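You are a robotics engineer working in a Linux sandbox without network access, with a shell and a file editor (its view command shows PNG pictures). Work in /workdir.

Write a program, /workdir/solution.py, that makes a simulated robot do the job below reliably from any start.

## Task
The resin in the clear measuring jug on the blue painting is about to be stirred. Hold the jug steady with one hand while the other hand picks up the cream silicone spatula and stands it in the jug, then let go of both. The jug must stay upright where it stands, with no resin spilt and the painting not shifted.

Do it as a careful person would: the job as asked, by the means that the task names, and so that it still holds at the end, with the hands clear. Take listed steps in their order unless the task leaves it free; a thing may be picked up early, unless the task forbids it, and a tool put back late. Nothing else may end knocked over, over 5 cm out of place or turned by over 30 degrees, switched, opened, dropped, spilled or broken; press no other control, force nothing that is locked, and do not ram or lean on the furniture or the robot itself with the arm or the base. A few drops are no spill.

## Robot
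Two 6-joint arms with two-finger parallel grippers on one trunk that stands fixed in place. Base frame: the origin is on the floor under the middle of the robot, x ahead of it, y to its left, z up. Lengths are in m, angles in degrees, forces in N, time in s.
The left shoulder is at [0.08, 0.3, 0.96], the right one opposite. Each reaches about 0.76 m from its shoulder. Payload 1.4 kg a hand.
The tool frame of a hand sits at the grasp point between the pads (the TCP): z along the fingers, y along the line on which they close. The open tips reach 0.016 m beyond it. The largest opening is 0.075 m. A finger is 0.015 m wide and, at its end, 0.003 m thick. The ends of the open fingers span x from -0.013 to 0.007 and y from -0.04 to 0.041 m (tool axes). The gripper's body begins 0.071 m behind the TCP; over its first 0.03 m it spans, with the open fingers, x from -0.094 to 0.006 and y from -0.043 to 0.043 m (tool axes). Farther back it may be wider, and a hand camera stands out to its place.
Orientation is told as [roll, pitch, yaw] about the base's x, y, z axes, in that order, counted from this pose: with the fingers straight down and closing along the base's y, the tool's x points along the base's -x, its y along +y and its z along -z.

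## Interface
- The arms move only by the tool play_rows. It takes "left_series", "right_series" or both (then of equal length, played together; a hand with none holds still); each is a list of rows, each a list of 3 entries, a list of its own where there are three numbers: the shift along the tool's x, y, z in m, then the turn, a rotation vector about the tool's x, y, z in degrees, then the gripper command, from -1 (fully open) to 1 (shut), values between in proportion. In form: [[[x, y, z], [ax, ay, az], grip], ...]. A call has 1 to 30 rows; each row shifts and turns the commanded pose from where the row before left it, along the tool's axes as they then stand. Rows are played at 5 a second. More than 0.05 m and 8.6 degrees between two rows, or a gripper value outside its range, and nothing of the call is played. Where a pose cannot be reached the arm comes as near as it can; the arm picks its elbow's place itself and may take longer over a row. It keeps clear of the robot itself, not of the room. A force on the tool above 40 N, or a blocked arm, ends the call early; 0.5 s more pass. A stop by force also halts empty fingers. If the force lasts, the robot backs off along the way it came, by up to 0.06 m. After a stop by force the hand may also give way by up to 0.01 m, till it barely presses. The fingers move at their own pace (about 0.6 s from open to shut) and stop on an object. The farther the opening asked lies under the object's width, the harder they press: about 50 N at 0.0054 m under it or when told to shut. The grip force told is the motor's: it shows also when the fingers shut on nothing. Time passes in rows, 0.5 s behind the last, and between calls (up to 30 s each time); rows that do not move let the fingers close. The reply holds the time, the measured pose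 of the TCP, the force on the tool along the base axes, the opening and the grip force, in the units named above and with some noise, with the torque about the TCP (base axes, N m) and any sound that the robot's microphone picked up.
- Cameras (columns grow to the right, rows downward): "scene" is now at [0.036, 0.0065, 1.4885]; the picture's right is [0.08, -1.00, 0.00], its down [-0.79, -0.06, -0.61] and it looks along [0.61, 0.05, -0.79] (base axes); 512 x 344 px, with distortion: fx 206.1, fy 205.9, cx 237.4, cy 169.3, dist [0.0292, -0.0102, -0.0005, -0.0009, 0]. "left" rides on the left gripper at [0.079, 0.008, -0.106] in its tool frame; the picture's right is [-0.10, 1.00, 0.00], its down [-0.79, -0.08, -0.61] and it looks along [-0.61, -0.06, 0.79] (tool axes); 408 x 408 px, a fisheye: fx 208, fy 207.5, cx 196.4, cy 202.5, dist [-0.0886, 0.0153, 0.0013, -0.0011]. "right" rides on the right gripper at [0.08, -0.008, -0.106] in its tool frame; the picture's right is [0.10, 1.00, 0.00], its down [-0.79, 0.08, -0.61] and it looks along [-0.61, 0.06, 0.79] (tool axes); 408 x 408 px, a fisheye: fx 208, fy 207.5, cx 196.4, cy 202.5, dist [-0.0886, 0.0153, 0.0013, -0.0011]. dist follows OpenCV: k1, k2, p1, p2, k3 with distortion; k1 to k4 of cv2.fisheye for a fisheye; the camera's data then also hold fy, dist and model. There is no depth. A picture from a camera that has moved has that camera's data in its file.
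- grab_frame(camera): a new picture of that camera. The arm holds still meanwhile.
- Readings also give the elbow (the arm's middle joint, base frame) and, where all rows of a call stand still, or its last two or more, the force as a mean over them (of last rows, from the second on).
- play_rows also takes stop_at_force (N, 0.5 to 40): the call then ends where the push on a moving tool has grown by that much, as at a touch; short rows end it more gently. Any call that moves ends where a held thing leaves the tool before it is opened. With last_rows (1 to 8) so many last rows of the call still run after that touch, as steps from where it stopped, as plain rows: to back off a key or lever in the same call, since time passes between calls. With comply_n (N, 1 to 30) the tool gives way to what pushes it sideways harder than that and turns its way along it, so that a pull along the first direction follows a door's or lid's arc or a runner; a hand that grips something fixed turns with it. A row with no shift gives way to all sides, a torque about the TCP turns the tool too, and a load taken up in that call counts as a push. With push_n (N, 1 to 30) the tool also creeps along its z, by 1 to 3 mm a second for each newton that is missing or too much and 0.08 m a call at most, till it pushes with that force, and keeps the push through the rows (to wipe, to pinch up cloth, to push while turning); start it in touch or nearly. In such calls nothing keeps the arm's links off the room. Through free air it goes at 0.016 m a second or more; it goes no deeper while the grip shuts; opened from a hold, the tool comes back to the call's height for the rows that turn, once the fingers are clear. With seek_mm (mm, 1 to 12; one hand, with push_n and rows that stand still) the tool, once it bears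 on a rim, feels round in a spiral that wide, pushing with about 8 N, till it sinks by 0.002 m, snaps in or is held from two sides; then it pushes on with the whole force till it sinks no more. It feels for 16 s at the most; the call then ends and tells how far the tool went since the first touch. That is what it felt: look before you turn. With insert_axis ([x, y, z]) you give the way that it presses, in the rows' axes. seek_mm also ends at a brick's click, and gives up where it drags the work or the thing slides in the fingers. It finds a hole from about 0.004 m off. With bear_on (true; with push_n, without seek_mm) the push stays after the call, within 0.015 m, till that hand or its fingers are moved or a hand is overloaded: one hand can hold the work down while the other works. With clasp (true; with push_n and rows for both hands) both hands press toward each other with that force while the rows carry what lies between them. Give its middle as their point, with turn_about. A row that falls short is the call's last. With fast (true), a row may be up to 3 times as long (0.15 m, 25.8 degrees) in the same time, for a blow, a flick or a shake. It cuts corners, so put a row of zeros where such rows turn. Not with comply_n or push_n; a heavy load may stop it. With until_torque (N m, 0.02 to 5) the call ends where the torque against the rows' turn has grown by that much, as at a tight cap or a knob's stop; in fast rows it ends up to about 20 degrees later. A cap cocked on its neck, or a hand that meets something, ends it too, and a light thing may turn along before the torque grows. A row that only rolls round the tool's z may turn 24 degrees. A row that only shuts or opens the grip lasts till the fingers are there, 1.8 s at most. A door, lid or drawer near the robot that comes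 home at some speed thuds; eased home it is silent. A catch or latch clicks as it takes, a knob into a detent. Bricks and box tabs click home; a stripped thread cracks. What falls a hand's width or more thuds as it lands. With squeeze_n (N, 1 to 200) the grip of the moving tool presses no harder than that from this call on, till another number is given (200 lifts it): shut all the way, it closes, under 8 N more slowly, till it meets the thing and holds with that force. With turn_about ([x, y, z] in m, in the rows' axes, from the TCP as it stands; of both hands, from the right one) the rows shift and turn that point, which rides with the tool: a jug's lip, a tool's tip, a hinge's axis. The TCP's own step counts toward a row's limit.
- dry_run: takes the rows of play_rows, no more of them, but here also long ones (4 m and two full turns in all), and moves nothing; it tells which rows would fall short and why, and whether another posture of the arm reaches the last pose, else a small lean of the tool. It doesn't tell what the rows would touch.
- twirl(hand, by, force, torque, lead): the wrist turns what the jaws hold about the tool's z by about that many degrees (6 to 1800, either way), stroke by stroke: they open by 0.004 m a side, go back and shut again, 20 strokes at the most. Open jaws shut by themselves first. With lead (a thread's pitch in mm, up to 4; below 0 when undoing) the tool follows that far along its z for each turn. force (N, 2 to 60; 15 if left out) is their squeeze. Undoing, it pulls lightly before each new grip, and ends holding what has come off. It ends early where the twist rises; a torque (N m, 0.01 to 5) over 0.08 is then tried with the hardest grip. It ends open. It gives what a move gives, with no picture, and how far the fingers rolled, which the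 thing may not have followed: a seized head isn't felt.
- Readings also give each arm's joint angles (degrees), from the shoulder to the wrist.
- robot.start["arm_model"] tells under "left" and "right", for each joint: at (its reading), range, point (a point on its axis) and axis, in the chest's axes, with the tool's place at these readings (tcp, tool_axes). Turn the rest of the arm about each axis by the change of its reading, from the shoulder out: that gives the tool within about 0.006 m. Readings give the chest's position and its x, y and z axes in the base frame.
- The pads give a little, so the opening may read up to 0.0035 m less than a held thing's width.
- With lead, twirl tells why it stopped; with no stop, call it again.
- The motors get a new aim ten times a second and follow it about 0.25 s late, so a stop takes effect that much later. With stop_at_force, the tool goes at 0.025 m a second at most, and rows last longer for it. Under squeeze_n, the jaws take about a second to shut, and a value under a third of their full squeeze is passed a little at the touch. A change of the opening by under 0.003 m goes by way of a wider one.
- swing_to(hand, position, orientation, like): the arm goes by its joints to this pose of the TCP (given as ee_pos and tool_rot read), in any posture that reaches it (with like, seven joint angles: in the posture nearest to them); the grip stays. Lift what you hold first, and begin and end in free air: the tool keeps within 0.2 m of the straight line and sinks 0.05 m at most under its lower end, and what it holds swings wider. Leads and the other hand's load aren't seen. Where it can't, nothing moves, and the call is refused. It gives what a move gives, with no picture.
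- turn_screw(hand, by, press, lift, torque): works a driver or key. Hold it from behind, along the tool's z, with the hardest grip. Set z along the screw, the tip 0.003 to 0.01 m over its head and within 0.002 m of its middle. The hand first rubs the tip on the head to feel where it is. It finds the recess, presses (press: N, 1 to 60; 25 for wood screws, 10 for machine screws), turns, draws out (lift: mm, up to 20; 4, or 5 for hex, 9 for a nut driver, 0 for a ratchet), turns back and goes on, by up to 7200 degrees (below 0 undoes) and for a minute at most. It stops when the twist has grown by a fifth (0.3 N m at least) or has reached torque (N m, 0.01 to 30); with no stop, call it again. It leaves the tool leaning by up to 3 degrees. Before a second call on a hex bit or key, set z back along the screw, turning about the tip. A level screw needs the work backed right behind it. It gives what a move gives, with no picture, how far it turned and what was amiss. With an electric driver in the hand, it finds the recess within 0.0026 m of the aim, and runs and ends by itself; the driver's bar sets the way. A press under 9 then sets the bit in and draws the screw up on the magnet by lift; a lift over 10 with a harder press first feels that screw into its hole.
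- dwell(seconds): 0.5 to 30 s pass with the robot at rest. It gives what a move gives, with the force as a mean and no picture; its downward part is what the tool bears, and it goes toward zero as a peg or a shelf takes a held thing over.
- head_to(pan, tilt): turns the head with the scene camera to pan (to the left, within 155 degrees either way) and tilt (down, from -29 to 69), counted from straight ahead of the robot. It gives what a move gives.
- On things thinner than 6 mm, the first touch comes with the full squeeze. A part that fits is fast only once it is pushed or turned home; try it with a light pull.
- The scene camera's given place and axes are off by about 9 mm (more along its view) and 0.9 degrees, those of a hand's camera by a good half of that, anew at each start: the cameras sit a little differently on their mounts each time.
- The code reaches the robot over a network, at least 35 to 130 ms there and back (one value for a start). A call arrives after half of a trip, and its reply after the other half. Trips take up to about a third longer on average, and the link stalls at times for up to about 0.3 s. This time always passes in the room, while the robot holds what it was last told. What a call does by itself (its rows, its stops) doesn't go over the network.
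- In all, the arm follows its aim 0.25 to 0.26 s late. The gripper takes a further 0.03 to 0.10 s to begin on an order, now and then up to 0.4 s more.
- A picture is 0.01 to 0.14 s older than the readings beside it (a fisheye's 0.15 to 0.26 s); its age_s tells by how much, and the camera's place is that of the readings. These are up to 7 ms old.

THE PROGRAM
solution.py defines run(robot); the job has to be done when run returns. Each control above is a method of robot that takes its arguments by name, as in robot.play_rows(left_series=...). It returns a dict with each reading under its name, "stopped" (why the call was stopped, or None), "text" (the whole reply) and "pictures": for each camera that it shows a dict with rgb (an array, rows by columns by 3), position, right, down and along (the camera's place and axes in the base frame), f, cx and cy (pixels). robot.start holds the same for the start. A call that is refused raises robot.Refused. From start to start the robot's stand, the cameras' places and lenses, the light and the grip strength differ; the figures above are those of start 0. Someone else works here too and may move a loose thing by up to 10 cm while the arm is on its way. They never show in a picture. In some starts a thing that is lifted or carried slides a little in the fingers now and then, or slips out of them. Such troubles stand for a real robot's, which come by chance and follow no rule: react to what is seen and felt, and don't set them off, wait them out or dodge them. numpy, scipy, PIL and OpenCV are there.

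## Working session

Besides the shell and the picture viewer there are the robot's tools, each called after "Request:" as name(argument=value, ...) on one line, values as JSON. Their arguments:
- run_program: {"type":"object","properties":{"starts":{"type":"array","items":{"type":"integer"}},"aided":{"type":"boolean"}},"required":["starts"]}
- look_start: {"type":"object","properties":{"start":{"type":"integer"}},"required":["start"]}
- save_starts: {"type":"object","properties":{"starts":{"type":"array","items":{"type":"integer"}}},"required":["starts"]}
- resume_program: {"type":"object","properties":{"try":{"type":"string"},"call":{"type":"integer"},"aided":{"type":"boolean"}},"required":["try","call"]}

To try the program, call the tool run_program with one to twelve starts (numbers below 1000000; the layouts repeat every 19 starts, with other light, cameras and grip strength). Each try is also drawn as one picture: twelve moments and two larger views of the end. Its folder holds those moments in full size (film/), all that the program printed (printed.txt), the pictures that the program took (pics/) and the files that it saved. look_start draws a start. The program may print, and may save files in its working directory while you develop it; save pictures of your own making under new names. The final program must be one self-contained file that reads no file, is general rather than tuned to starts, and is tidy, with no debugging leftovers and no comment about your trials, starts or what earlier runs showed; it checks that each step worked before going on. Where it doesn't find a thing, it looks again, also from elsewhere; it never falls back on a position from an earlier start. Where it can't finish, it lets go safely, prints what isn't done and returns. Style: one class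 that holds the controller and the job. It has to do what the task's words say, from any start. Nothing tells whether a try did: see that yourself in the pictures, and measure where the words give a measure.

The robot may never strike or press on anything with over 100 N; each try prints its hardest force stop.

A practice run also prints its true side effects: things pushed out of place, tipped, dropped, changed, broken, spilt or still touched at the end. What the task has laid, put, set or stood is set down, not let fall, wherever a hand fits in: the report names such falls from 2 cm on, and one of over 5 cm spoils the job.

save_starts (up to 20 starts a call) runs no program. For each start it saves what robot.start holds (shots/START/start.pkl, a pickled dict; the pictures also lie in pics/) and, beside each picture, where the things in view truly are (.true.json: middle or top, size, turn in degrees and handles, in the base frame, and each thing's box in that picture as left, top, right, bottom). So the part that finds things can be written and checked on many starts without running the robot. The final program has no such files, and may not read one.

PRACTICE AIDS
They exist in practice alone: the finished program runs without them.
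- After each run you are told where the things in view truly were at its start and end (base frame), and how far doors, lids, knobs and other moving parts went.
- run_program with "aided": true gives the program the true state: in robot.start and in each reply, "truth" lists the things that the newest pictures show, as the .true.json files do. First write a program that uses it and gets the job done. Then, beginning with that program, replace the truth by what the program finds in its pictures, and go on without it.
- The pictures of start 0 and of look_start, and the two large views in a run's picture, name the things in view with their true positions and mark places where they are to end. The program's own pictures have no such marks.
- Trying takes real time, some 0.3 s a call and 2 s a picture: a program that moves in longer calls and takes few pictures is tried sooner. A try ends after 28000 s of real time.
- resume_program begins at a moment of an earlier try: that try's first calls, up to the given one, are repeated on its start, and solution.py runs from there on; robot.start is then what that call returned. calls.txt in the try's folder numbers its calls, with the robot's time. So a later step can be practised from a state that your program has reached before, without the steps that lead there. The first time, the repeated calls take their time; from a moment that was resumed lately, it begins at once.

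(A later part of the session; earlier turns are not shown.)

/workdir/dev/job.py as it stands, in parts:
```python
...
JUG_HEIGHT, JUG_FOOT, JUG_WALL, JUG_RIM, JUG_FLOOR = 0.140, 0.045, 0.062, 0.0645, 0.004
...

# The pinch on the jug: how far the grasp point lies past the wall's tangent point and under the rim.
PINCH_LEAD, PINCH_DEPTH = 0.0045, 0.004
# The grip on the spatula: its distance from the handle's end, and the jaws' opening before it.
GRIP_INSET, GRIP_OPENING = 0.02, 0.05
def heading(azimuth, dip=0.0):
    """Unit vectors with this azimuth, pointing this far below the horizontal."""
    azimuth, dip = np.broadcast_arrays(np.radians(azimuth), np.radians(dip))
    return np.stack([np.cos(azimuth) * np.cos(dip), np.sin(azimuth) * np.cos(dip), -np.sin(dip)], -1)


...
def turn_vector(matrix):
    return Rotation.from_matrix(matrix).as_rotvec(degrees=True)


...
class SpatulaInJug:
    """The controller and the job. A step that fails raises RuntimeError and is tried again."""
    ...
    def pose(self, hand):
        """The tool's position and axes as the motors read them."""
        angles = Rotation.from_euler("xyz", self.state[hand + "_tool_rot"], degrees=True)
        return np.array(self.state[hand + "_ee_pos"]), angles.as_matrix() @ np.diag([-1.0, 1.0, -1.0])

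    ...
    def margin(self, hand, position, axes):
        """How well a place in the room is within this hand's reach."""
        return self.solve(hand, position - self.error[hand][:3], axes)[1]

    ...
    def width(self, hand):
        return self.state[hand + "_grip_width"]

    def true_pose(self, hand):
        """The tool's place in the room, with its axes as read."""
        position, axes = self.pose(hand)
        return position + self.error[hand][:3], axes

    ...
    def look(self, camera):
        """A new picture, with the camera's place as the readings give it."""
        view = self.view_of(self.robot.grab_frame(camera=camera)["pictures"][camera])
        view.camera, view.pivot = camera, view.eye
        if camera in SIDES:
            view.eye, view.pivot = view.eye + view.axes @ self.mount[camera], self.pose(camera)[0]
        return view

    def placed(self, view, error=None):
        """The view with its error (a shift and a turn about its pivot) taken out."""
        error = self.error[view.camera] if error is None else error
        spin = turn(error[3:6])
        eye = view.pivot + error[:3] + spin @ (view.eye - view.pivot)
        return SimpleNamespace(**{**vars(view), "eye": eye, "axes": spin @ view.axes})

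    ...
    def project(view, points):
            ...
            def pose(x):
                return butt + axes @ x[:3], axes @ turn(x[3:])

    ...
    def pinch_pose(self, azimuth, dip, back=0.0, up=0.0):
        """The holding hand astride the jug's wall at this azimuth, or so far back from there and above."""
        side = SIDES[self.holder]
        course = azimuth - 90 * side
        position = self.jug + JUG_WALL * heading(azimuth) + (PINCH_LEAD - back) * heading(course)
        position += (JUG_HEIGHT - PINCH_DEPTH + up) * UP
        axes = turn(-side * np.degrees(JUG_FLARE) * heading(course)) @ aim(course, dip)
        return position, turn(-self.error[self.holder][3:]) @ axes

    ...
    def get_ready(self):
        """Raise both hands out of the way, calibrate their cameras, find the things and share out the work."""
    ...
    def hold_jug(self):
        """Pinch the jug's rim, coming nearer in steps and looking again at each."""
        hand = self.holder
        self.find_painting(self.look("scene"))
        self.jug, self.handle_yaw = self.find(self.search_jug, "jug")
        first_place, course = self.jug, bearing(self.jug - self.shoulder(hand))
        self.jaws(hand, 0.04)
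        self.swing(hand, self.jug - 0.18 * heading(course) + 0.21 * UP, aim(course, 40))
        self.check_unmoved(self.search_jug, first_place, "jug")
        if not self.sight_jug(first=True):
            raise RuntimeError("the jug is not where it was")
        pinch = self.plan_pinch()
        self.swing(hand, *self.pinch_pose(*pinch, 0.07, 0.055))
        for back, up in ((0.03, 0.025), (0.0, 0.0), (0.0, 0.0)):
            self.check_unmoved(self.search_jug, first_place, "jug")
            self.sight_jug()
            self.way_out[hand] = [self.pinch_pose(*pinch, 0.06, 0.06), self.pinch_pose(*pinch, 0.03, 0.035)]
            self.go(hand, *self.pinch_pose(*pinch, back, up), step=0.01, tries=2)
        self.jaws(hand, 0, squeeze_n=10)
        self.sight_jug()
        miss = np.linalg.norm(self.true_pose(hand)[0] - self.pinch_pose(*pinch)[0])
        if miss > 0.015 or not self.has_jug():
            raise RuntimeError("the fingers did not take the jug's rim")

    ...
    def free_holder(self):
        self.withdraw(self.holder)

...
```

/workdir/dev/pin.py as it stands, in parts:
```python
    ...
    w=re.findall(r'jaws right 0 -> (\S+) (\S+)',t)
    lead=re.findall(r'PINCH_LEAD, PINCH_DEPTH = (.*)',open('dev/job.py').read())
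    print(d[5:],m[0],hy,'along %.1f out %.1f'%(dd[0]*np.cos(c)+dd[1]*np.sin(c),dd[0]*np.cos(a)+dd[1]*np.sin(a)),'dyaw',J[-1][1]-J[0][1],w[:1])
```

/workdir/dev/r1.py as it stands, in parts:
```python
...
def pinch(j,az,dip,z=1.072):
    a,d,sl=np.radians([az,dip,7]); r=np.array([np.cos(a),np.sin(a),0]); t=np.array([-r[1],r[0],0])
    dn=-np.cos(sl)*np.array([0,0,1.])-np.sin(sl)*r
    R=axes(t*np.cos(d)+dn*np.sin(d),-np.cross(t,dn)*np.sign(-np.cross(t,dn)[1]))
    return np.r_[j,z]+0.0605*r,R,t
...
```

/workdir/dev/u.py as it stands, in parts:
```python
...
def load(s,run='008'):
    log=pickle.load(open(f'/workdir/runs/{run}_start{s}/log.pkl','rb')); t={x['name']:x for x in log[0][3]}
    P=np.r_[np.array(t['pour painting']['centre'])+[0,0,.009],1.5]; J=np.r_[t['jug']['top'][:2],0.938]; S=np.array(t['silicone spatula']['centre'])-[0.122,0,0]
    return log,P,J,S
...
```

```bash
cd /workdir; sed -n 24,32p runs/018_start2017/calls.txt | cut -c1-200;  sed -n 24,32p runs/017_start2003/calls.txt | cut -c1-200; sed -n 24,34p runs/017_start2002/calls.txt | cut -c1-200
cat > dev/e4.py <<'E'
import numpy as np
def run(robot):
    def mv(w,n=3,**k):
        r=robot.play_rows(right_series=[[[0,0,0],[0,0,0],1-2*w/0.075]]*n,**k)
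        t=[x for x in r.get('truth') or [] if x['name']=='jug']
        print(f"{r['time']:.1f} ask {w*1000:.1f} {k} w {r['right_grip_width']*1000:.1f} F {r['right_finger_force']} pos {r['right_ee_pos']}",[(x.get('top') or x.get('centre'),x['yaw']) for x in t])
    robot.grab_frame(camera='scene')
    for w in (0.016,0.012,0.0105,0.009,0.008,0.007,0.006,0.005): mv(w)
    mv(0,squeeze_n=6)
E
printf "import sys; sys.path.insert(0,'/workdir/dev')\nfrom e4 import run\n" > solution.py
```

```text
24 27.8 s grab_frame
25 28.6 s grab_frame
26 29.7 s play_rows
27 33.3 s play_rows
28 33.5 s grab_frame
29 33.7 s grab_frame
30 35.7 s play_rows
31 37.7 s play_rows
32 37.9 s grab_frame
24 25.6 s grab_frame
25 26.3 s grab_frame
26 27.3 s play_rows
27 28.4 s play_rows
28 31.9 s play_rows
29 32.0 s grab_frame
30 32.2 s grab_frame
31 34.3 s play_rows
32 36.7 s play_rows
24 25.8 s grab_frame
25 26.6 s grab_frame
26 28.3 s play_rows
27 29.3 s play_rows
28 29.4 s grab_frame
29 30.0 s grab_frame
30 31.1 s play_rows
31 32.1 s play_rows
32 35.7 s play_rows
33 35.7 s grab_frame
34 35.9 s grab_frame
```

Request:
resume_program(try="018_start2017", call=26, aided=true)

```text
start 2017: the program ran to its end; ended at 42 s after 10 calls; force stops 0; side effects: jug is still touched; picture: runs/019_start2017/film.png
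truly, at the start (base frame, m): measuring jug middle [0.591, -0.059, 1.009], turned -89.0 degrees; silicone spatula middle [0.518, 0.2, 0.942], turned -90.0 degrees; jug top [0.591, -0.076, 0.942], turned -89.0 degrees; stand cup middle [0.499, -0.273, 0.89], turned -70.0 degrees; stand cup middle [0.502, 0.239, 0.89], turned -50.0 degrees; notched spreader middle [0.521, -0.446, 0.861], turned -98.0 degrees; stoneware spatula pot middle [0.58, 0.52, 0.923], turned -90.0 degrees; second drawer middle [0.59, 0.432, 0.72], slid to 0.0 (shut 0.0, open 0.36); mixing cup middle [0.5, -0.6, 0.906], turned -90.0 degrees; fourth drawer middle [0.588, -0.45, 0.719], slid to 0.0 (shut 0.0, open 0.36); pour painting middle [0.602, 0.004, 0.929], turned -88.0 degrees; third drawer middle [0.588, 0.012, 0.719], slid to 0.0 (shut 0.0, open 0.36)
truly, at the end (base frame, m): measuring jug middle [0.595, -0.048, 1.008], turned -99.0 degrees; silicone spatula middle [0.518, 0.2, 0.942], turned -90.0 degrees; jug top [0.592, -0.066, 0.942], turned -99.0 degrees; pour painting middle [0.603, 0.004, 0.929], turned -88.0 degrees; stand cup middle [0.499, -0.273, 0.89], turned -70.0 degrees; mixing cup middle [0.755, -0.377, 0.906], turned -90.0 degrees; third drawer middle [0.588, 0.012, 0.719], slid to 0.0 (shut 0.0, open 0.36); stoneware spatula pot middle [0.58, 0.52, 0.923], turned -90.0 degrees; stir stick middle [0.957, -0.297, 0.937], turned -98.0 degrees; notched spreader middle [0.521, -0.446, 0.861], turned -98.0 degrees; dust pick middle [0.995, -0.13, 0.865], turned -86.0 degrees; stir stick middle [1.002, -0.277, 0.937], turned 145.0 degrees; mixing cup middle [0.72, -0.5, 0.906], turned -90.0 degrees; stick pot middle [0.985, -0.3, 0.895], turned -90.0 degrees; stir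 stick middle [0.996, -0.326, 0.937], turned 23.0 degrees
truly, parts that move: second drawer slides from 0 (shut) to 360 (open) mm: 0 at the start, 0 to 0 on the way, 0 at the end; fourth drawer slides from 0 (shut) to 360 (open) mm: 0 at the start, 0 to 0 on the way, 0 at the end; third drawer slides from 0 (shut) to 360 (open) mm: 0 at the start, 0 to 0 on the way, 0 at the end
31.3 ask 16.0 {} w 16.0 F 0.2 pos [0.6487, -0.1177, 1.0639] [([0.591, -0.076, 0.942], -89.0)]
32.5 ask 12.0 {} w 12.2 F 0.1 pos [0.6486, -0.1175, 1.0639] [([0.591, -0.076, 0.942], -89.0)]
33.7 ask 10.5 {} w 11.0 F 0.1 pos [0.6488, -0.1176, 1.064] [([0.591, -0.076, 0.942], -89.0)]
35.0 ask 9.0 {} w 8.7 F 0.1 pos [0.6483, -0.1168, 1.064] [([0.591, -0.076, 0.942], -90.0)]
36.2 ask 8.0 {} w 8.7 F 0.0 pos [0.6483, -0.1168, 1.064] [([0.591, -0.076, 0.942], -90.0)]
37.4 ask 7.0 {} w 8.7 F 0.0 pos [0.6483, -0.1168, 1.064] [([0.591, -0.076, 0.942], -90.0)]
38.9 ask 6.0 {} w 6.5 F 0.7 pos [0.6475, -0.114, 1.0637] [([0.592, -0.069, 0.942], -95.0)]
40.4 ask 5.0 {} w 6.5 F 0.1 pos [0.647, -0.1137, 1.0633] [([0.592, -0.066, 0.942], -99.0)]
41.8 ask 0.0 {'squeeze_n': 6} w 5.3 F 7.0 pos [0.6465, -0.1124, 1.0635] [([0.592, -0.066, 0.942], -99.0)]
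```

Request:
resume_program(try="017_start2003", call=27, aided=true)

```text
start 2003: the program ran to its end; ended at 40 s after 10 calls; force stops 0; side effects: jug is still touched; picture: runs/020_start2003/film.png
truly, at the start (base frame, m): measuring jug middle [0.591, -0.109, 1.009], turned -89.0 degrees; silicone spatula middle [0.518, 0.15, 0.942], turned -90.0 degrees; jug top [0.591, -0.126, 0.942], turned -89.0 degrees; stand cup middle [0.499, -0.323, 0.89], turned -70.0 degrees; stand cup middle [0.502, 0.189, 0.89], turned -50.0 degrees; notched spreader middle [0.521, -0.496, 0.861], turned -98.0 degrees; stoneware spatula pot middle [0.58, 0.47, 0.923], turned -90.0 degrees; second drawer middle [0.59, 0.382, 0.72], slid to 0.0 (shut 0.0, open 0.36); fourth drawer middle [0.588, -0.5, 0.719], slid to 0.0 (shut 0.0, open 0.36); pour painting middle [0.602, -0.046, 0.929], turned -88.0 degrees; mixing cup middle [0.5, -0.65, 0.906], turned -90.0 degrees; third drawer middle [0.588, -0.038, 0.719], slid to 0.0 (shut 0.0, open 0.36); spirit level middle [0.65, 0.575, 0.886], turned 2.0 degrees
truly, at the end (base frame, m): measuring jug middle [0.585, -0.113, 1.008], turned -82.0 degrees; silicone spatula middle [0.518, 0.15, 0.942], turned -90.0 degrees; jug top [0.587, -0.131, 0.942], turned -82.0 degrees; pour painting middle [0.603, -0.046, 0.929], turned -88.0 degrees; stand cup middle [0.499, -0.323, 0.89], turned -70.0 degrees; mixing cup middle [0.755, -0.427, 0.906], turned -90.0 degrees; stoneware spatula pot middle [0.58, 0.47, 0.923], turned -90.0 degrees; third drawer middle [0.588, -0.038, 0.719], slid to 0.0 (shut 0.0, open 0.36); stir stick middle [0.957, -0.347, 0.937], turned -98.0 degrees; notched spreader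 middle [0.521, -0.496, 0.861], turned -98.0 degrees; dust pick middle [0.995, -0.18, 0.865], turned -86.0 degrees; stir stick middle [1.002, -0.327, 0.937], turned 145.0 degrees; mixing cup middle [0.72, -0.55, 0.906], turned -90.0 degrees; stick pot middle [0.985, -0.35, 0.895], turned -90.0 degrees; stir stick middle [0.996, -0.376, 0.937], turned 23.0 degrees
truly, parts that move: second drawer slides from 0 (shut) to 360 (open) mm: 0 at the start, 0 to 0 on the way, 0 at the end; fourth drawer slides from 0 (shut) to 360 (open) mm: 0 at the start, 0 to 0 on the way, 0 at the end; third drawer slides from 0 (shut) to 360 (open) mm: 0 at the start, 0 to 0 on the way, 0 at the end
29.8 ask 16.0 {} w 16.0 F 0.0 pos [0.6321, -0.1658, 1.0798] [([0.586, -0.131, 0.942], -81.0)]
31.0 ask 12.0 {} w 12.1 F 0.8 pos [0.6312, -0.1651, 1.0804] [([0.586, -0.131, 0.942], -80.0)]
32.1 ask 10.5 {} w 10.7 F 0.6 pos [0.6312, -0.1652, 1.0811] [([0.586, -0.131, 0.942], -81.0)]
33.3 ask 9.0 {} w 9.9 F 0.4 pos [0.631, -0.165, 1.081] [([0.587, -0.131, 0.942], -81.0)]
34.5 ask 8.0 {} w 9.7 F 0.7 pos [0.631, -0.165, 1.0811] [([0.587, -0.131, 0.942], -81.0)]
36.2 ask 7.0 {} w 9.1 F 24.8 pos [0.6315, -0.1652, 1.0816] [([0.587, -0.131, 0.942], -82.0)]
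37.3 ask 6.0 {} w 9.1 F 29.8 pos [0.6314, -0.1654, 1.0815] [([0.587, -0.131, 0.942], -82.0)]
38.5 ask 5.0 {} w 8.8 F 49.8 pos [0.6314, -0.1656, 1.0815] [([0.587, -0.131, 0.942], -82.0)]
39.7 ask 0.0 {'squeeze_n': 6} w 9.4 F 6.5 pos [0.6313, -0.1652, 1.0817] [([0.587, -0.131, 0.942], -82.0)]
```

```bash
cd /workdir; python - <<'E'
import cv2,glob,numpy as np
fs=[f for f in sorted(glob.glob('runs/017_start2003/pics/*_right.png')) if 15<int(f.split('/')[-1][:3])<31]
print(fs)
ims=[cv2.resize(cv2.imread(f)[::-1,::-1][60:340,60:340],None,fx=1.5,fy=1.5,interpolation=cv2.INTER_CUBIC) for f in fs]
fs=[f for f in sorted(glob.glob('runs/017_start2017/pics/*_right.png')) if 15<int(f.split('/')[-1][:3])<31]
ims2=[cv2.resize(cv2.imread(f)[::-1,::-1][60:340,60:340],None,fx=1.5,fy=1.5,interpolation=cv2.INTER_CUBIC) for f in fs]
cv2.imwrite('dev/a.png',np.vstack([np.hstack(ims[-3:]),np.hstack(ims2[-3:])]))
E
sed -n 14,30p runs/017_start2003/calls.txt
```

```text
['runs/017_start2003/pics/018_right.png', 'runs/017_start2003/pics/022_right.png', 'runs/017_start2003/pics/026_right.png']
14 15.8 s grab_frame
15 18.6 s play_rows
16 18.6 s grab_frame
17 19.3 s grab_frame
18 21.2 s play_rows
19 22.1 s play_rows
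20 22.2 s grab_frame
21 22.9 s grab_frame
22 24.6 s play_rows
23 25.6 s play_rows
24 25.6 s grab_frame
25 26.3 s grab_frame
26 27.3 s play_rows
27 28.4 s play_rows
28 31.9 s play_rows
29 32.0 s grab_frame
30 32.2 s grab_frame
```

View /workdir/dev/a.png

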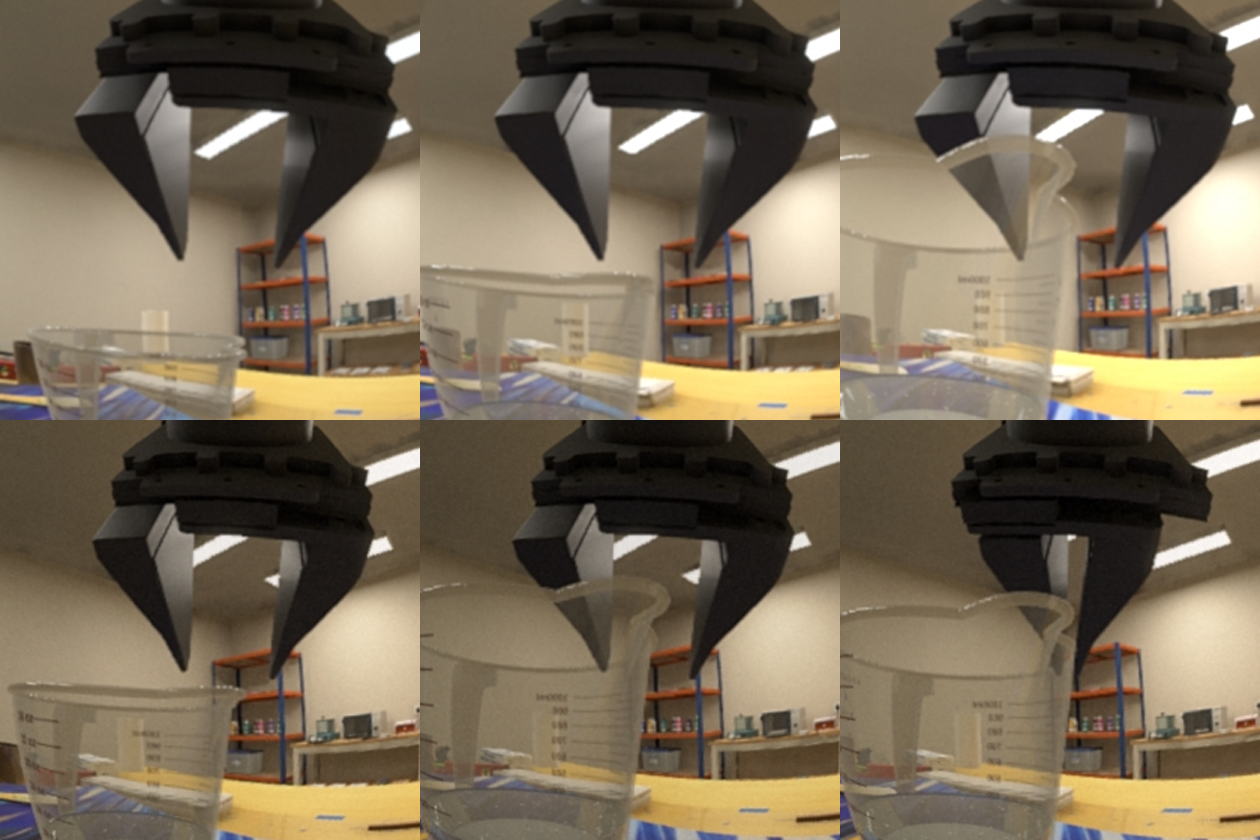

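```bash
cd /workdir; cp dev/job_v2.py solution.py; ls shots | head -3; cat > dev/q4.py <<'E'
import sys,pickle,glob; sys.path.insert(0,'dev')
import job as J, numpy as np
from types import SimpleNamespace as NS
st=pickle.load(open(sorted(glob.glob('shots/*/start.pkl'))[0],'rb'))
s=J.SpatulaInJug(NS(start=st)); s.handle_yaw=91
for name,jug in (('A',(.591,-.076)),('B',(.591,-.126)),('C',(.641,-.126))):
    s.jug=np.r_[jug,.938]; print(name)
    for dip in (16,22,28,34,40,46):
        print(' dip',dip,' '.join(f"{az}:{min(s.margin('right',*s.pinch_pose(az,dip)),s.margin('right',*s.pinch_pose(az,dip,.07,.055))):.0f}" for az in range(-30,-125,-10)))
E
python dev/q4.py
```

```text
0
1
10
A
 dip 16 -30:30 -40:40 -50:52 -60:65 -70:79 -80:76 -90:65 -100:50 -110:36 -120:24
 dip 22 -30:-24 -40:42 -50:53 -60:65 -70:71 -80:72 -90:68 -100:54 -110:40 -120:30
 dip 28 -30:-83 -40:-4 -50:47 -60:55 -70:59 -80:60 -90:59 -100:54 -110:44 -120:27
 dip 34 -30:-140 -40:-62 -50:-5 -60:41 -70:47 -80:49 -90:47 -100:42 -110:33 -120:15
 dip 40 -30:-196 -40:-121 -50:-65 -60:-18 -70:19 -80:36 -90:35 -100:31 -110:21 -120:-10
 dip 46 -30:-249 -40:-182 -50:-126 -60:-79 -70:-41 -80:-12 -90:7 -100:14 -110:-2 -120:-45
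B
 dip 16 -30:15 -40:35 -50:46 -60:58 -70:72 -80:73 -90:72 -100:57 -110:42 -120:29
 dip 22 -30:-46 -40:37 -50:47 -60:59 -70:70 -80:72 -90:71 -100:60 -110:46 -120:34
 dip 28 -30:-103 -40:-5 -50:43 -60:53 -70:59 -80:61 -90:60 -100:57 -110:50 -120:37
 dip 34 -30:-157 -40:-61 -50:2 -60:40 -70:46 -80:49 -90:49 -100:46 -110:39 -120:27
 dip 40 -30:-208 -40:-117 -50:-56 -60:-6 -70:33 -80:37 -90:38 -100:35 -110:29 -120:17
 dip 46 -30:-257 -40:-174 -50:-116 -60:-66 -70:-25 -80:8 -90:25 -100:23 -110:17 -120:3
C
 dip 16 -30:-81 -40:6 -50:46 -60:58 -70:71 -80:79 -90:75 -100:60 -110:45 -120:32
 dip 22 -30:-145 -40:-48 -50:16 -60:52 -70:63 -80:70 -90:70 -100:63 -110:49 -120:37
 dip 28 -30:-206 -40:-106 -50:-40 -60:14 -70:49 -80:57 -90:58 -100:56 -110:49 -120:36
 dip 34 -30:-263 -40:-166 -50:-99 -60:-44 -70:0 -80:33 -90:46 -100:43 -110:36 -120:19
 dip 40 -30:-318 -40:-227 -50:-161 -60:-106 -70:-60 -80:-25 -90:-2 -100:10 -110:9 -120:-23
 dip 46 -30:-371 -40:-289 -50:-226 -60:-170 -70:-124 -80:-87 -90:-61 -100:-46 -110:-42 -120:-65
```

```bash
cd /workdir; cat > dev/rim.py <<'E'
import sys,glob,re,pickle,os; sys.path.insert(0,'/workdir/dev')
import job as J, numpy as np, cv2
from types import SimpleNamespace as NS
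def arr(t): return np.array(t.split(),float)
def cases():
    out=[]
    for d in sorted(glob.glob('/workdir/runs/*')):
        n=d.split('/')[-1]
        if n<'011' or not os.path.exists(d+'/detail.txt') or not os.path.exists(d+'/log.pkl'): continue
        t=open(d+'/detail.txt').read()
        if len(re.findall('plan_pinch',t))!=1: continue
        pre,post=t.split('jaws right 0 -> ',1); w=float(post.split()[0])
        mount=arr(re.findall(r'fit #-1 d \[(.*?)\]',t)[1])/1000
        S=re.findall(r'fit #(\d+) [^\n]*\n[^\n]*sight_jug \S* ?\[(.*?)\] e \[(.*?)\]',pre)
        log=pickle.load(open(d+'/log.pkl','rb')); views=[]
        for i,jug,e in S[-3:]:
            c,p,st,tr=log[int(i)]
            s=J.SpatulaInJug(NS(start=st,grab_frame=lambda camera,p=p:{'pictures':{camera:p}})); s.mount['right']=mount
            s.error['right']=arr(e)*[1e-3,1e-3,1e-3,1,1,1]; s.jug=arr(jug)/1000; s.handle_yaw=91
            views.append((s,s.look('right')))
        az,dip=map(float,re.findall(r'plan_pinch (\S+) (\S+)',t)[0])
        Jg=[(x.get('centre') or x.get('top'),x['yaw']) for c,p,st,tr in log for x in tr or [] if x['name']=='jug' and st['time']<45]
        dd=(np.array(Jg[-1][0])-Jg[0][0])*1000
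        out.append(NS(name=n,w=w*1000,views=views,az=az,dip=dip,along=dd@J.heading(az+90),dyaw=Jg[-1][1]-Jg[0][1]))
    return sorted(out,key=lambda c:c.w)
if __name__=='__main__':
    C=cases(); print([(c.name,c.w) for c in C]); ims=[]
    for c in C[:3]+C[-3:]:
        s,v=c.views[-1]; pv=s.placed(v)
        im=cv2.resize(v.rgb.astype(np.uint8)[...,::-1],None,fx=2,fy=2,interpolation=cv2.INTER_CUBIC)
        for q in s.project(pv,s.jug+J.JUG_HEIGHT*J.UP+J.JUG_RIM*J.heading(np.arange(0,360,10.))): cv2.circle(im,tuple(np.rint(q*2+.5).astype(int).tolist()),1,(0,0,255),-1)
        im=im[::-1,::-1][200:600,60:480].copy(); cv2.putText(im,f'{c.name} w{c.w:.1f} {c.along:.0f}',(3,18),0,.5,(0,255,255),1); ims.append(im)
    cv2.imwrite('/workdir/dev/a.png',np.vstack([np.hstack(ims[:3]),np.hstack(ims[3:])]))
E
python dev/rim.py
```

```text
[('018_start2017', 5.7), ('011_start19', 5.8999999999999995), ('011_start21', 5.8999999999999995), ('011_start24', 5.8999999999999995), ('015_start6', 5.8999999999999995), ('016_start9', 5.8999999999999995), ('011_start16', 6.0), ('015_start5', 6.1000000000000005), ('018_start2003', 6.1000000000000005), ('011_start17', 6.2), ('015_start1', 6.4), ('011_start14', 6.5), ('011_start18', 6.5), ('015_start2', 6.7), ('011_start25', 6.8999999999999995), ('011_start20', 7.0), ('016_start8', 7.1000000000000005), ('011_start15', 7.2), ('014_start4', 7.3), ('015_start4', 7.3), ('014_start0', 7.5), ('011_start23', 7.6), ('018_start2002', 7.6), ('016_start7', 7.8), ('011_start22', 8.0), ('015_start0', 8.1), ('015_start3', 8.1), ('014_start1', 8.3), ('014_start909', 8.7), ('016_start6', 8.8)]
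```

View /workdir/dev/a.png

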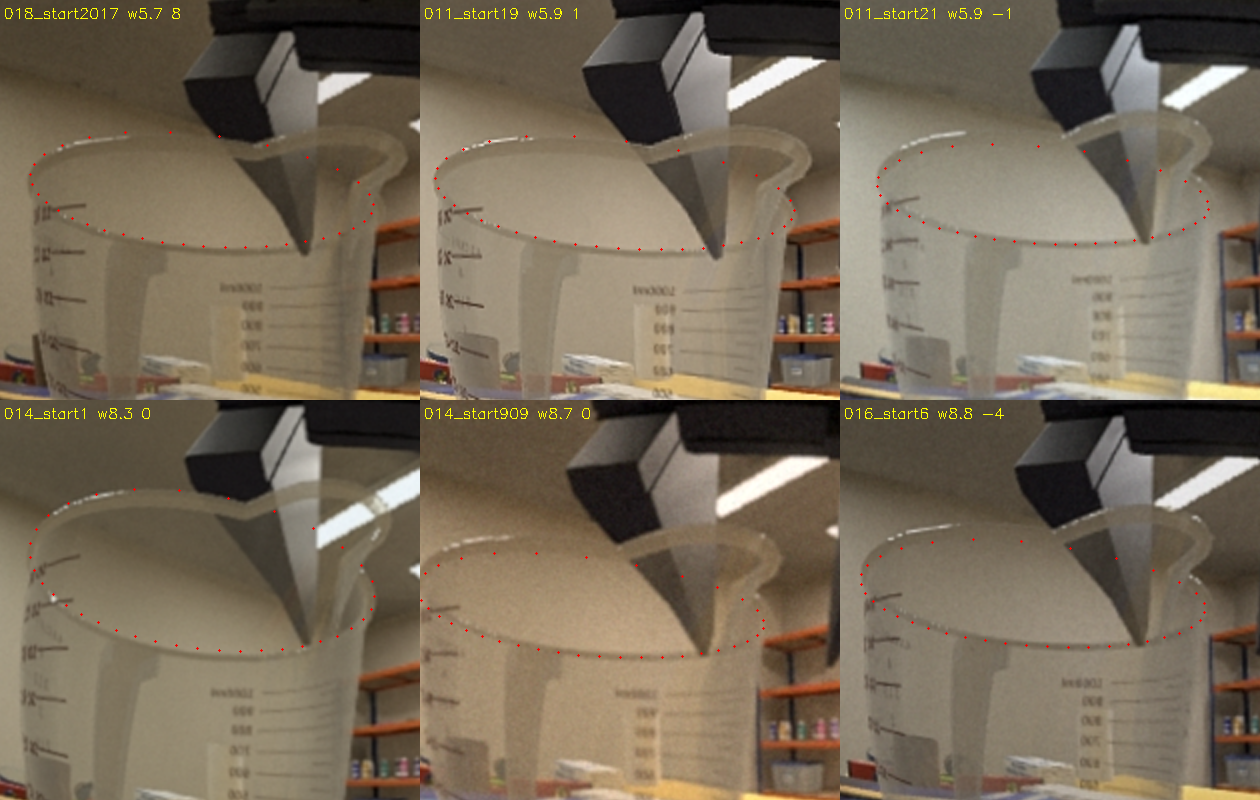

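```bash
cd /workdir; cat > dev/rim2.py <<'E'
import sys; sys.path.insert(0,'/workdir/dev')
from rim import *
np.set_printoptions(precision=1,suppress=True,linewidth=200)
for c in cases():
    log=pickle.load(open('/workdir/runs/'+c.name+'/log.pkl','rb'))
    s,v=c.views[-1]
    after=next(st for cam,p,st,tr in log if cam=='right' and st['right_grip_width']<0.02)
    p0,R0=s.pose('right'); goal,G=s.pinch_pose(c.az,c.dip); e0=s.true_pose('right')[0]-goal
    s.state=after; p1,R1=s.pose('right'); e1=s.true_pose('right')[0]-goal
    B=np.array([J.heading(c.az+90),J.heading(c.az),J.UP])
    print(f'{c.name:14s} w {c.w:.1f} along {c.along:5.1f} before',B@e0*1000,'after',B@e1*1000,'rot',B@J.turn_vector(R1@G.T))
E
python dev/rim2.py
```

```text
018_start2017  w 5.7 along   8.3 before [-0.3 -0.6 -1.8] after [ 1.2 -1.2  2.2] rot [0.1 0.4 0.2]
011_start19    w 5.9 along   0.8 before [-0.5 -2.  -0.4] after [ 1.7 -1.9  0.8] rot [ 0.4  0.2 -0. ]
011_start21    w 5.9 along  -0.7 before [-1.8  1.1  1.8] after [-0.2 -1.3  3.6] rot [-0.3  0.2  0.3]
011_start24    w 5.9 along   2.8 before [-0.2 -0.8  0.2] after [ 0.9 -1.4 -0.4] rot [ 0.3 -0.   0. ]
015_start6     w 5.9 along   3.5 before [ 0.6  0.4 -2.7] after [ 0.4 -1.4  1.4] rot [ 0.  -0.   0.2]
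016_start9     w 5.9 along   4.2 before [-1.3 -1.3 -1.3] after [ 1.8 -2.2 -0.5] rot [ 0.2 -0.1  0.3]
011_start16    w 6.0 along   2.8 before [ 2.1 -4.2  0.8] after [ 1.9 -1.3 -0.2] rot [ 0.3 -0.   0.4]
015_start5     w 6.1 along   3.5 before [0.1 1.1 0.8] after [ 1.8 -3.4  2.8] rot [0.4 0.4 0.6]
018_start2003  w 6.1 along   2.1 before [-1.   0.8 -2.3] after [ 0.8 -1.4 -0.3] rot [ 0.6 -0.2  0.5]
011_start17    w 6.2 along   5.8 before [-1.  -1.6  0.4] after [ 2.9 -1.5  2.2] rot [0.4 0.5 0.3]
015_start1     w 6.4 along   0.8 before [-1.8 -2.2 -0.8] after [ 1.7 -1.3  1.1] rot [ 0.3 -0.   0. ]
011_start14    w 6.5 along   0.6 before [-2.3  2.4  2.5] after [ 1.3 -0.4 -0.9] rot [ 0.6 -0.1  0.2]
011_start18    w 6.5 along   1.4 before [ 0.6 -1.6 -2.6] after [ 1.7 -2.1  0.5] rot [0.3 0.4 0.5]
015_start2     w 6.7 along   1.5 before [-1.6  1.   0.3] after [ 2.6 -1.4  0.3] rot [-0.2  0.3  0.7]
011_start25    w 6.9 along   2.3 before [-0.1  0.1  0.6] after [ 2.3 -1.6  1.5] rot [0.2 0.3 0.3]
011_start20    w 7.0 along  -0.7 before [-3.3  1.6 -1.9] after [ 1.2 -0.5 -0.2] rot [ 0.3 -0.   0.3]
016_start8     w 7.1 along  -1.4 before [ 1.3 -1.8  1.1] after [ 0.7 -1.5 -1.2] rot [ 0.5 -0.1  0.3]
011_start15    w 7.2 along  -0.7 before [-0.7  0.9  3. ] after [ 1.4 -2.3 -1.5] rot [0.2 0.1 0.5]
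014_start4     w 7.3 along   0.0 before [-0.8  0.1 -1.3] after [ 2.1 -0.8  1. ] rot [-0.3  0.1 -0.1]
015_start4     w 7.3 along  -2.1 before [2.  0.5 1.7] after [ 2.2 -1.3  0.8] rot [0.3 0.5 0.5]
014_start0     w 7.5 along   0.0 before [ 0.6 -1.5  2.3] after [ 1.4 -2.3 -1.2] rot [0.2 0.1 0.5]
011_start23    w 7.6 along  -3.5 before [-1.5  1.9 -0.1] after [ 2.9 -2.3  1.6] rot [0.  0.7 0.3]
018_start2002  w 7.6 along  -2.1 before [ 0.3 -0.1  0.7] after [ 1.5 -1.5  0.5] rot [0.4 0.1 0.5]
016_start7     w 7.8 along  -3.5 before [-1.4  0.1  0.7] after [ 2.1 -2.2 -4. ] rot [ 0.7 -0.3  0.2]
011_start22    w 8.0 along  -4.2 before [2.  0.7 3. ] after [ 1.2 -3.  -2.7] rot [ 0.5 -0.1  0.5]
015_start0     w 8.1 along  -2.8 before [ 2.5 -0.1  2. ] after [-0.3 -1.2 -5.4] rot [ 0.8 -0.5  0. ]
015_start3     w 8.1 along  -3.5 before [ 0.8 -0.9 -1.1] after [ 1.5 -2.  -4.1] rot [ 0.2 -0.   0.6]
014_start1     w 8.3 along   0.0 before [-2.4  0.6  1.3] after [ 2.3 -2.6  2.4] rot [-0.   0.6  0.4]
014_start909   w 8.7 along   0.0 before [-2.6  3.1  4.8] after [ 1.3 -1.8 -2.1] rot [ 0.  -0.1  0.4]
016_start6     w 8.8 along  -4.2 before [-0.8  0.4  4. ] after [ 1.3 -2.5 -2.2] rot [0.5 0.1 0.7]
```

```bash
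cd /workdir; for r in 015_start0 015_start3 016_start7 011_start22 016_start6 018_start2017 011_start21 015_start5 014_start909; do echo $r; grep -B8 "jaws right 0 ->" runs/$r/detail.txt | grep -E "go right" | sed 's/.*err/   err/' ; done
```

```text
015_start0
   err [2.3 1.7 2.9] m 57 F [ 1.9 -0.3  0.8] w 0.04 
   err [ 0.2 -1.2 -6.2] m 57 F [6.  1.2 2. ] w 0.04 
015_start3
   err [ 1.2  0.4 -1. ] m 52 F [-6.  -1.6 -1.6] w 0.04 
   err [ 1.3  0.2 -1.4] m 52 F [4.9 0.7 2.6] w 0.04 
016_start7
   err [ 0.2 -1.1  0.5] m 33 F [-5.4 -0.9 -1.8] w 0.0401 
   err [ 1.2 -0.1 -3.6] m 31 F [ 5.  -0.8  2.5] w 0.0401 
011_start22
   err [1.5 1.6 0.3] m 58 F [ 1.5 -0.1  2.3] w 0.04 
   err [2.8 0.8 3. ] m 55 F [-1.5 -0.1  0.6] w 0.04 
   err [ 0.1 -0.3 -6.1] m 55 F [-2.7 -0.4 -3.6] w 0.04 
016_start6
   err [0.8 0.3 1.7] m 54 F [-9.9 -1.7 -3.7] w 0.04 
   err [ 0.8 -0.1 -3. ] m 53 F [2.4 0.6 0.2] w 0.04 
018_start2017
   err [ 0.1 -0.3  0.1] m 53 F [-6.6 -1.3 -2.7] w 0.0399 
   err [0.4 0.1 0.3] m 51 F [-6.4 -2.1 -2.4] w 0.0399 
011_start21
   err [1.4 0.1 2.1] m 45 F [-0.3 -0.3 -0.1] w 0.04 
   err [-0.5 -0.2 -0.4] m 47 F [-2.3 -0.8 -0.3] w 0.04 
   err [ 0.4  0.7 -0.1] m 47 F [-7.6 -1.2 -5.1] w 0.04 
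015_start5
   err [ 0.9 -0.2  1.3] m 49 F [-4.8  0.3 -2.1] w 0.04 
   err [ 0.6 -0.5  0.9] m 48 F [-6.2 -0.9 -1.8] w 0.04 
014_start909
   err [ 1.  -0.2  2.7] m 50 F [-4.1  0.  -1.3] w 0.04 
   err [0.7 0.3 0.5] m 50 F [ 1.5 -1.4  1.4] w 0.04 
```

```bash
cd /workdir; python - <<'E'
s=open('dev/job.py').read()
def rep(a,b):
    global s
    assert s.count(a)==1,a
    s=s.replace(a,b)
rep('''# The pinch on the jug: how far the grasp point lies past the wall's tangent point and under the rim.
PINCH_LEAD, PINCH_DEPTH = 0.0045, 0.004
''','''# The pinch on the jug: the grasp point's distance from the axis, past the tangent point and under the rim.
PINCH_RADIUS, PINCH_LEAD, PINCH_DEPTH = 0.0605, 0.004, 0.004
''')
rep("position = self.jug + JUG_WALL * heading(azimuth) + (PINCH_LEAD","position = self.jug + PINCH_RADIUS * heading(azimuth) + (PINCH_LEAD")
rep('''        for back, up in ((0.03, 0.025), (0.0, 0.0), (0.0, 0.0)):
''','''        for back, up, tries in ((0.03, 0.025, 2), (0.0, 0.0, 2), (0.0, 0.0, 6)):
''')
rep("self.go(hand, *self.pinch_pose(*pinch, back, up), step=0.01, tries=2)","self.go(hand, *self.pinch_pose(*pinch, back, up), step=0.01, tries=tries)")
open('dev/job.py','w').write(s)
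E
cat > dev/e5.py <<'E'
import sys; sys.path.insert(0,'/workdir/dev')
import harness as H, job as J, numpy as np
np.set_printoptions(precision=1,suppress=True,linewidth=220)
class T(J.SpatulaInJug):
    def plan_pinch(s): s.pinch=super().plan_pinch(); return s.pinch
    def jaws(s,h,w,**k):
        if w==0: s.e0=s.true_pose(h)[0]-s.pinch_pose(*s.pinch)[0]; s.p0=s.pose(h)[0]
        super().jaws(h,w,**k)
        if w==0: s.e1=s.pose(h)[0]-s.p0
def go(s):
    s.get_ready(); out=open('pinch.txt','w',buffering=1)
    def jug():
        s.look('scene'); t=s.robot.truth['jug']; return np.array(t.get('centre') or t.get('top')),t['yaw']
    for i in range(4):
        a=jug(); s.hold_jug(); w=s.width('right'); f=s.state['right_finger_force']; s.free_holder(); b=jug()
        az=s.pinch[0]; B=np.array([J.heading(az+90),J.heading(az),J.UP])
        print(*s.pinch,w*1000,f,*np.round(B@(b[0]-a[0])*1000,1)[:2],b[1]-a[1],*np.round(B@s.e0*1000,1),*np.round(B@s.e1*1000,1),file=out)
def run(robot): H.run(robot,base=T,go=go)
E
printf "import sys; sys.path.insert(0,'/workdir/dev')\nfrom e5 import run\n" > solution.py
```

```text
(no output)
```

Request:
run_program(starts=[2017,2002,2003,0,22,17], aided=true)

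```text
start 2017: the program ran to its end; ended at 152 s after 126 calls; force stops 0; side effects: none; picture: runs/021_start2017/film.png
truly, at the start (base frame, m): measuring jug middle [0.591, -0.059, 1.009], turned -89.0 degrees; silicone spatula middle [0.518, 0.2, 0.942], turned -90.0 degrees; jug top [0.591, -0.076, 0.942], turned -89.0 degrees; stand cup middle [0.499, -0.273, 0.89], turned -70.0 degrees; stand cup middle [0.502, 0.239, 0.89], turned -50.0 degrees; notched spreader middle [0.521, -0.446, 0.861], turned -98.0 degrees; stoneware spatula pot middle [0.58, 0.52, 0.923], turned -90.0 degrees; second drawer middle [0.59, 0.432, 0.72], slid to 0.0 (shut 0.0, open 0.36); mixing cup middle [0.5, -0.6, 0.906], turned -90.0 degrees; fourth drawer middle [0.588, -0.45, 0.719], slid to 0.0 (shut 0.0, open 0.36); pour painting middle [0.602, 0.004, 0.929], turned -88.0 degrees; third drawer middle [0.588, 0.012, 0.719], slid to 0.0 (shut 0.0, open 0.36)
truly, at the end (base frame, m): measuring jug middle [0.597, -0.052, 1.009], turned -98.0 degrees; silicone spatula middle [0.518, 0.2, 0.942], turned -90.0 degrees; jug top [0.594, -0.07, 0.942], turned -98.0 degrees; stand cup middle [0.502, 0.239, 0.89], turned -50.0 degrees; stand cup middle [0.499, -0.273, 0.89], turned -70.0 degrees; notched spreader middle [0.521, -0.446, 0.861], turned -98.0 degrees; stoneware spatula pot middle [0.58, 0.52, 0.923], turned -90.0 degrees; mixing cup middle [0.5, -0.6, 0.906], turned -90.0 degrees; pour painting middle [0.603, 0.004, 0.929], turned -88.0 degrees
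truly, parts that move: second drawer slides from 0 (shut) to 360 (open) mm: 0 at the start, 0 to 0 on the way, 0 at the end; fourth drawer slides from 0 (shut) to 360 (open) mm: 0 at the start, 0 to 0 on the way, 0 at the end; third drawer slides from 0 (shut) to 360 (open) mm: 0 at the start, 0 to 0 on the way, 0 at the end

start 2002: the program ran to its end; ended at 153 s after 131 calls; force stops 0; side effects: none; picture: runs/021_start2002/film.png
truly, at the start (base frame, m): measuring jug middle [0.641, -0.109, 1.009], turned -89.0 degrees; silicone spatula middle [0.568, 0.15, 0.942], turned -90.0 degrees; jug top [0.641, -0.126, 0.942], turned -89.0 degrees; stand cup middle [0.549, -0.323, 0.89], turned -70.0 degrees; notched spreader middle [0.571, -0.496, 0.861], turned -98.0 degrees; stand cup middle [0.552, 0.189, 0.89], turned -50.0 degrees; fourth drawer middle [0.638, -0.5, 0.719], slid to 0.0 (shut 0.0, open 0.36); pour painting middle [0.652, -0.046, 0.929], turned -88.0 degrees; stoneware spatula pot middle [0.63, 0.47, 0.923], turned -90.0 degrees; second drawer middle [0.64, 0.382, 0.72], slid to 0.0 (shut 0.0, open 0.36); mixing cup middle [0.55, -0.65, 0.906], turned -90.0 degrees; third drawer middle [0.638, -0.038, 0.719], slid to 0.0 (shut 0.0, open 0.36); mixing cup middle [0.805, -0.427, 0.906], turned -90.0 degrees
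truly, at the end (base frame, m): measuring jug middle [0.639, -0.11, 1.009], turned -88.0 degrees; silicone spatula middle [0.568, 0.15, 0.942], turned -90.0 degrees; jug top [0.64, -0.128, 0.942], turned -88.0 degrees; stand cup middle [0.549, -0.323, 0.89], turned -70.0 degrees; stand cup middle [0.552, 0.189, 0.89], turned -50.0 degrees; notched spreader middle [0.571, -0.496, 0.861], turned -98.0 degrees; stoneware spatula pot middle [0.63, 0.47, 0.923], turned -90.0 degrees; pour painting middle [0.653, -0.046, 0.929], turned -88.0 degrees
truly, parts that move: fourth drawer slides from 0 (shut) to 360 (open) mm: 0 at the start, 0 to 0 on the way, 0 at the end; second drawer slides from 0 (shut) to 360 (open) mm: 0 at the start, 0 to 0 on the way, 0 at the end; third drawer slides from 0 (shut) to 360 (open) mm: 0 at the start, 0 to 0 on the way, 0 at the end

start 2003: the program ran to its end; ended at 143 s after 123 calls; force stops 0; side effects: none; picture: runs/021_start2003/film.png
truly, at the start (base frame, m): measuring jug middle [0.591, -0.109, 1.009], turned -89.0 degrees; silicone spatula middle [0.518, 0.15, 0.942], turned -90.0 degrees; jug top [0.591, -0.126, 0.942], turned -89.0 degrees; stand cup middle [0.499, -0.323, 0.89], turned -70.0 degrees; stand cup middle [0.502, 0.189, 0.89], turned -50.0 degrees; notched spreader middle [0.521, -0.496, 0.861], turned -98.0 degrees; stoneware spatula pot middle [0.58, 0.47, 0.923], turned -90.0 degrees; second drawer middle [0.59, 0.382, 0.72], slid to 0.0 (shut 0.0, open 0.36); fourth drawer middle [0.588, -0.5, 0.719], slid to 0.0 (shut 0.0, open 0.36); pour painting middle [0.602, -0.046, 0.929], turned -88.0 degrees; mixing cup middle [0.5, -0.65, 0.906], turned -90.0 degrees; third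 drawer middle [0.588, -0.038, 0.719], slid to 0.0 (shut 0.0, open 0.36); spirit level middle [0.65, 0.575, 0.886], turned 2.0 degrees
truly, at the end (base frame, m): measuring jug middle [0.586, -0.112, 1.009], turned -81.0 degrees; silicone spatula middle [0.518, 0.15, 0.942], turned -90.0 degrees; jug top [0.589, -0.13, 0.942], turned -81.0 degrees; stand cup middle [0.499, -0.323, 0.89], turned -70.0 degrees; stand cup middle [0.502, 0.189, 0.89], turned -50.0 degrees; notched spreader middle [0.521, -0.496, 0.861], turned -98.0 degrees; stoneware spatula pot middle [0.58, 0.47, 0.923], turned -90.0 degrees; pour painting middle [0.603, -0.046, 0.929], turned -88.0 degrees; mixing cup middle [0.5, -0.65, 0.906], turned -90.0 degrees
truly, parts that move: second drawer slides from 0 (shut) to 360 (open) mm: 0 at the start, 0 to 0 on the way, 0 at the end; fourth drawer slides from 0 (shut) to 360 (open) mm: 0 at the start, 0 to 0 on the way, 0 at the end; third drawer slides from 0 (shut) to 360 (open) mm: 0 at the start, 0 to 0 on the way, 0 at the end

start 0: the program ran to its end; ended at 151 s after 126 calls; force stops 0; side effects: none; picture: runs/021_start0/film.png
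truly, at the start (base frame, m): measuring jug middle [0.591, -0.059, 1.009], turned -89.0 degrees; silicone spatula middle [0.518, 0.2, 0.942], turned -90.0 degrees; jug top [0.591, -0.076, 0.942], turned -89.0 degrees; stand cup middle [0.499, -0.273, 0.89], turned -70.0 degrees; stand cup middle [0.502, 0.239, 0.89], turned -50.0 degrees; notched spreader middle [0.521, -0.446, 0.861], turned -98.0 degrees; stoneware spatula pot middle [0.58, 0.52, 0.923], turned -90.0 degrees; second drawer middle [0.59, 0.432, 0.72], slid to 0.0 (shut 0.0, open 0.36); mixing cup middle [0.5, -0.6, 0.906], turned -90.0 degrees; fourth drawer middle [0.588, -0.45, 0.719], slid to 0.0 (shut 0.0, open 0.36); pour painting middle [0.602, 0.004, 0.929], turned -88.0 degrees; third drawer middle [0.588, 0.012, 0.719], slid to 0.0 (shut 0.0, open 0.36)
truly, at the end (base frame, m): measuring jug middle [0.594, -0.053, 1.009], turned -96.0 degrees; silicone spatula middle [0.518, 0.2, 0.942], turned -90.0 degrees; jug top [0.592, -0.07, 0.942], turned -96.0 degrees; stand cup middle [0.499, -0.273, 0.89], turned -70.0 degrees; stand cup middle [0.502, 0.239, 0.89], turned -50.0 degrees; notched spreader middle [0.521, -0.446, 0.861], turned -98.0 degrees; stoneware spatula pot middle [0.58, 0.52, 0.923], turned -90.0 degrees; mixing cup middle [0.5, -0.6, 0.906], turned -90.0 degrees; pour painting middle [0.603, 0.004, 0.929], turned -88.0 degrees
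truly, parts that move: second drawer slides from 0 (shut) to 360 (open) mm: 0 at the start, 0 to 0 on the way, 0 at the end; fourth drawer slides from 0 (shut) to 360 (open) mm: 0 at the start, 0 to 0 on the way, 0 at the end; third drawer slides from 0 (shut) to 360 (open) mm: 0 at the start, 0 to 0 on the way, 0 at the end

start 22: the program ran to its end; ended at 155 s after 129 calls; force stops 0; side effects: none; picture: runs/021_start22/film.png
truly, at the start (base frame, m): measuring jug middle [0.591, -0.059, 1.009], turned -89.0 degrees; silicone spatula middle [0.518, 0.2, 0.942], turned -90.0 degrees; jug top [0.591, -0.076, 0.942], turned -89.0 degrees; stand cup middle [0.499, -0.273, 0.89], turned -70.0 degrees; stand cup middle [0.502, 0.239, 0.89], turned -50.0 degrees; notched spreader middle [0.521, -0.446, 0.861], turned -98.0 degrees; stoneware spatula pot middle [0.58, 0.52, 0.923], turned -90.0 degrees; second drawer middle [0.59, 0.432, 0.72], slid to 0.0 (shut 0.0, open 0.36); mixing cup middle [0.5, -0.6, 0.906], turned -90.0 degrees; fourth drawer middle [0.588, -0.45, 0.719], slid to 0.0 (shut 0.0, open 0.36); stand cup middle [0.701, 0.269, 0.89], turned -30.0 degrees; pour painting middle [0.602, 0.004, 0.929], turned -88.0 degrees; third drawer middle [0.588, 0.012, 0.719], slid to 0.0 (shut 0.0, open 0.36)
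truly, at the end (base frame, m): measuring jug middle [0.589, -0.054, 1.009], turned -91.0 degrees; silicone spatula middle [0.518, 0.2, 0.942], turned -90.0 degrees; jug top [0.589, -0.072, 0.942], turned -91.0 degrees; stand cup middle [0.502, 0.239, 0.89], turned -50.0 degrees; stand cup middle [0.499, -0.273, 0.89], turned -70.0 degrees; notched spreader middle [0.521, -0.446, 0.861], turned -98.0 degrees; stoneware spatula pot middle [0.58, 0.52, 0.923], turned -90.0 degrees; mixing cup middle [0.5, -0.6, 0.906], turned -90.0 degrees; pour painting middle [0.603, 0.004, 0.929], turned -88.0 degrees
truly, parts that move: second drawer slides from 0 (shut) to 360 (open) mm: 0 at the start, 0 to 0 on the way, 0 at the end; fourth drawer slides from 0 (shut) to 360 (open) mm: 0 at the start, 0 to 0 on the way, 0 at the end; third drawer slides from 0 (shut) to 360 (open) mm: 0 at the start, 0 to 0 on the way, 0 at the end

start 17: the program ran to its end; ended at 144 s after 125 calls; force stops 0; side effects: none; picture: runs/021_start17/film.png
truly, at the start (base frame, m): measuring jug middle [0.591, -0.109, 1.009], turned -89.0 degrees; silicone spatula middle [0.518, 0.15, 0.942], turned -90.0 degrees; jug top [0.591, -0.126, 0.942], turned -89.0 degrees; stand cup middle [0.499, -0.323, 0.89], turned -70.0 degrees; stand cup middle [0.502, 0.189, 0.89], turned -50.0 degrees; notched spreader middle [0.521, -0.496, 0.861], turned -98.0 degrees; stoneware spatula pot middle [0.58, 0.47, 0.923], turned -90.0 degrees; second drawer middle [0.59, 0.382, 0.72], slid to 0.0 (shut 0.0, open 0.36); fourth drawer middle [0.588, -0.5, 0.719], slid to 0.0 (shut 0.0, open 0.36); pour painting middle [0.602, -0.046, 0.929], turned -88.0 degrees; mixing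 cup middle [0.5, -0.65, 0.906], turned -90.0 degrees; third drawer middle [0.588, -0.038, 0.719], slid to 0.0 (shut 0.0, open 0.36); spirit level middle [0.65, 0.575, 0.886], turned 2.0 degrees
truly, at the end (base frame, m): measuring jug middle [0.596, -0.104, 1.009], turned -94.0 degrees; silicone spatula middle [0.518, 0.15, 0.942], turned -90.0 degrees; jug top [0.594, -0.122, 0.942], turned -94.0 degrees; stand cup middle [0.499, -0.323, 0.89], turned -70.0 degrees; stand cup middle [0.502, 0.189, 0.89], turned -50.0 degrees; stoneware spatula pot middle [0.58, 0.47, 0.923], turned -90.0 degrees; notched spreader middle [0.521, -0.496, 0.861], turned -98.0 degrees; pour painting middle [0.603, -0.046, 0.929], turned -88.0 degrees; mixing cup middle [0.5, -0.65, 0.906], turned -90.0 degrees
truly, parts that move: second drawer slides from 0 (shut) to 360 (open) mm: 0 at the start, 0 to 0 on the way, 0 at the end; fourth drawer slides from 0 (shut) to 360 (open) mm: 0 at the start, 0 to 0 on the way, 0 at the end; third drawer slides from 0 (shut) to 360 (open) mm: 0 at the start, 0 to 0 on the way, 0 at the end
```

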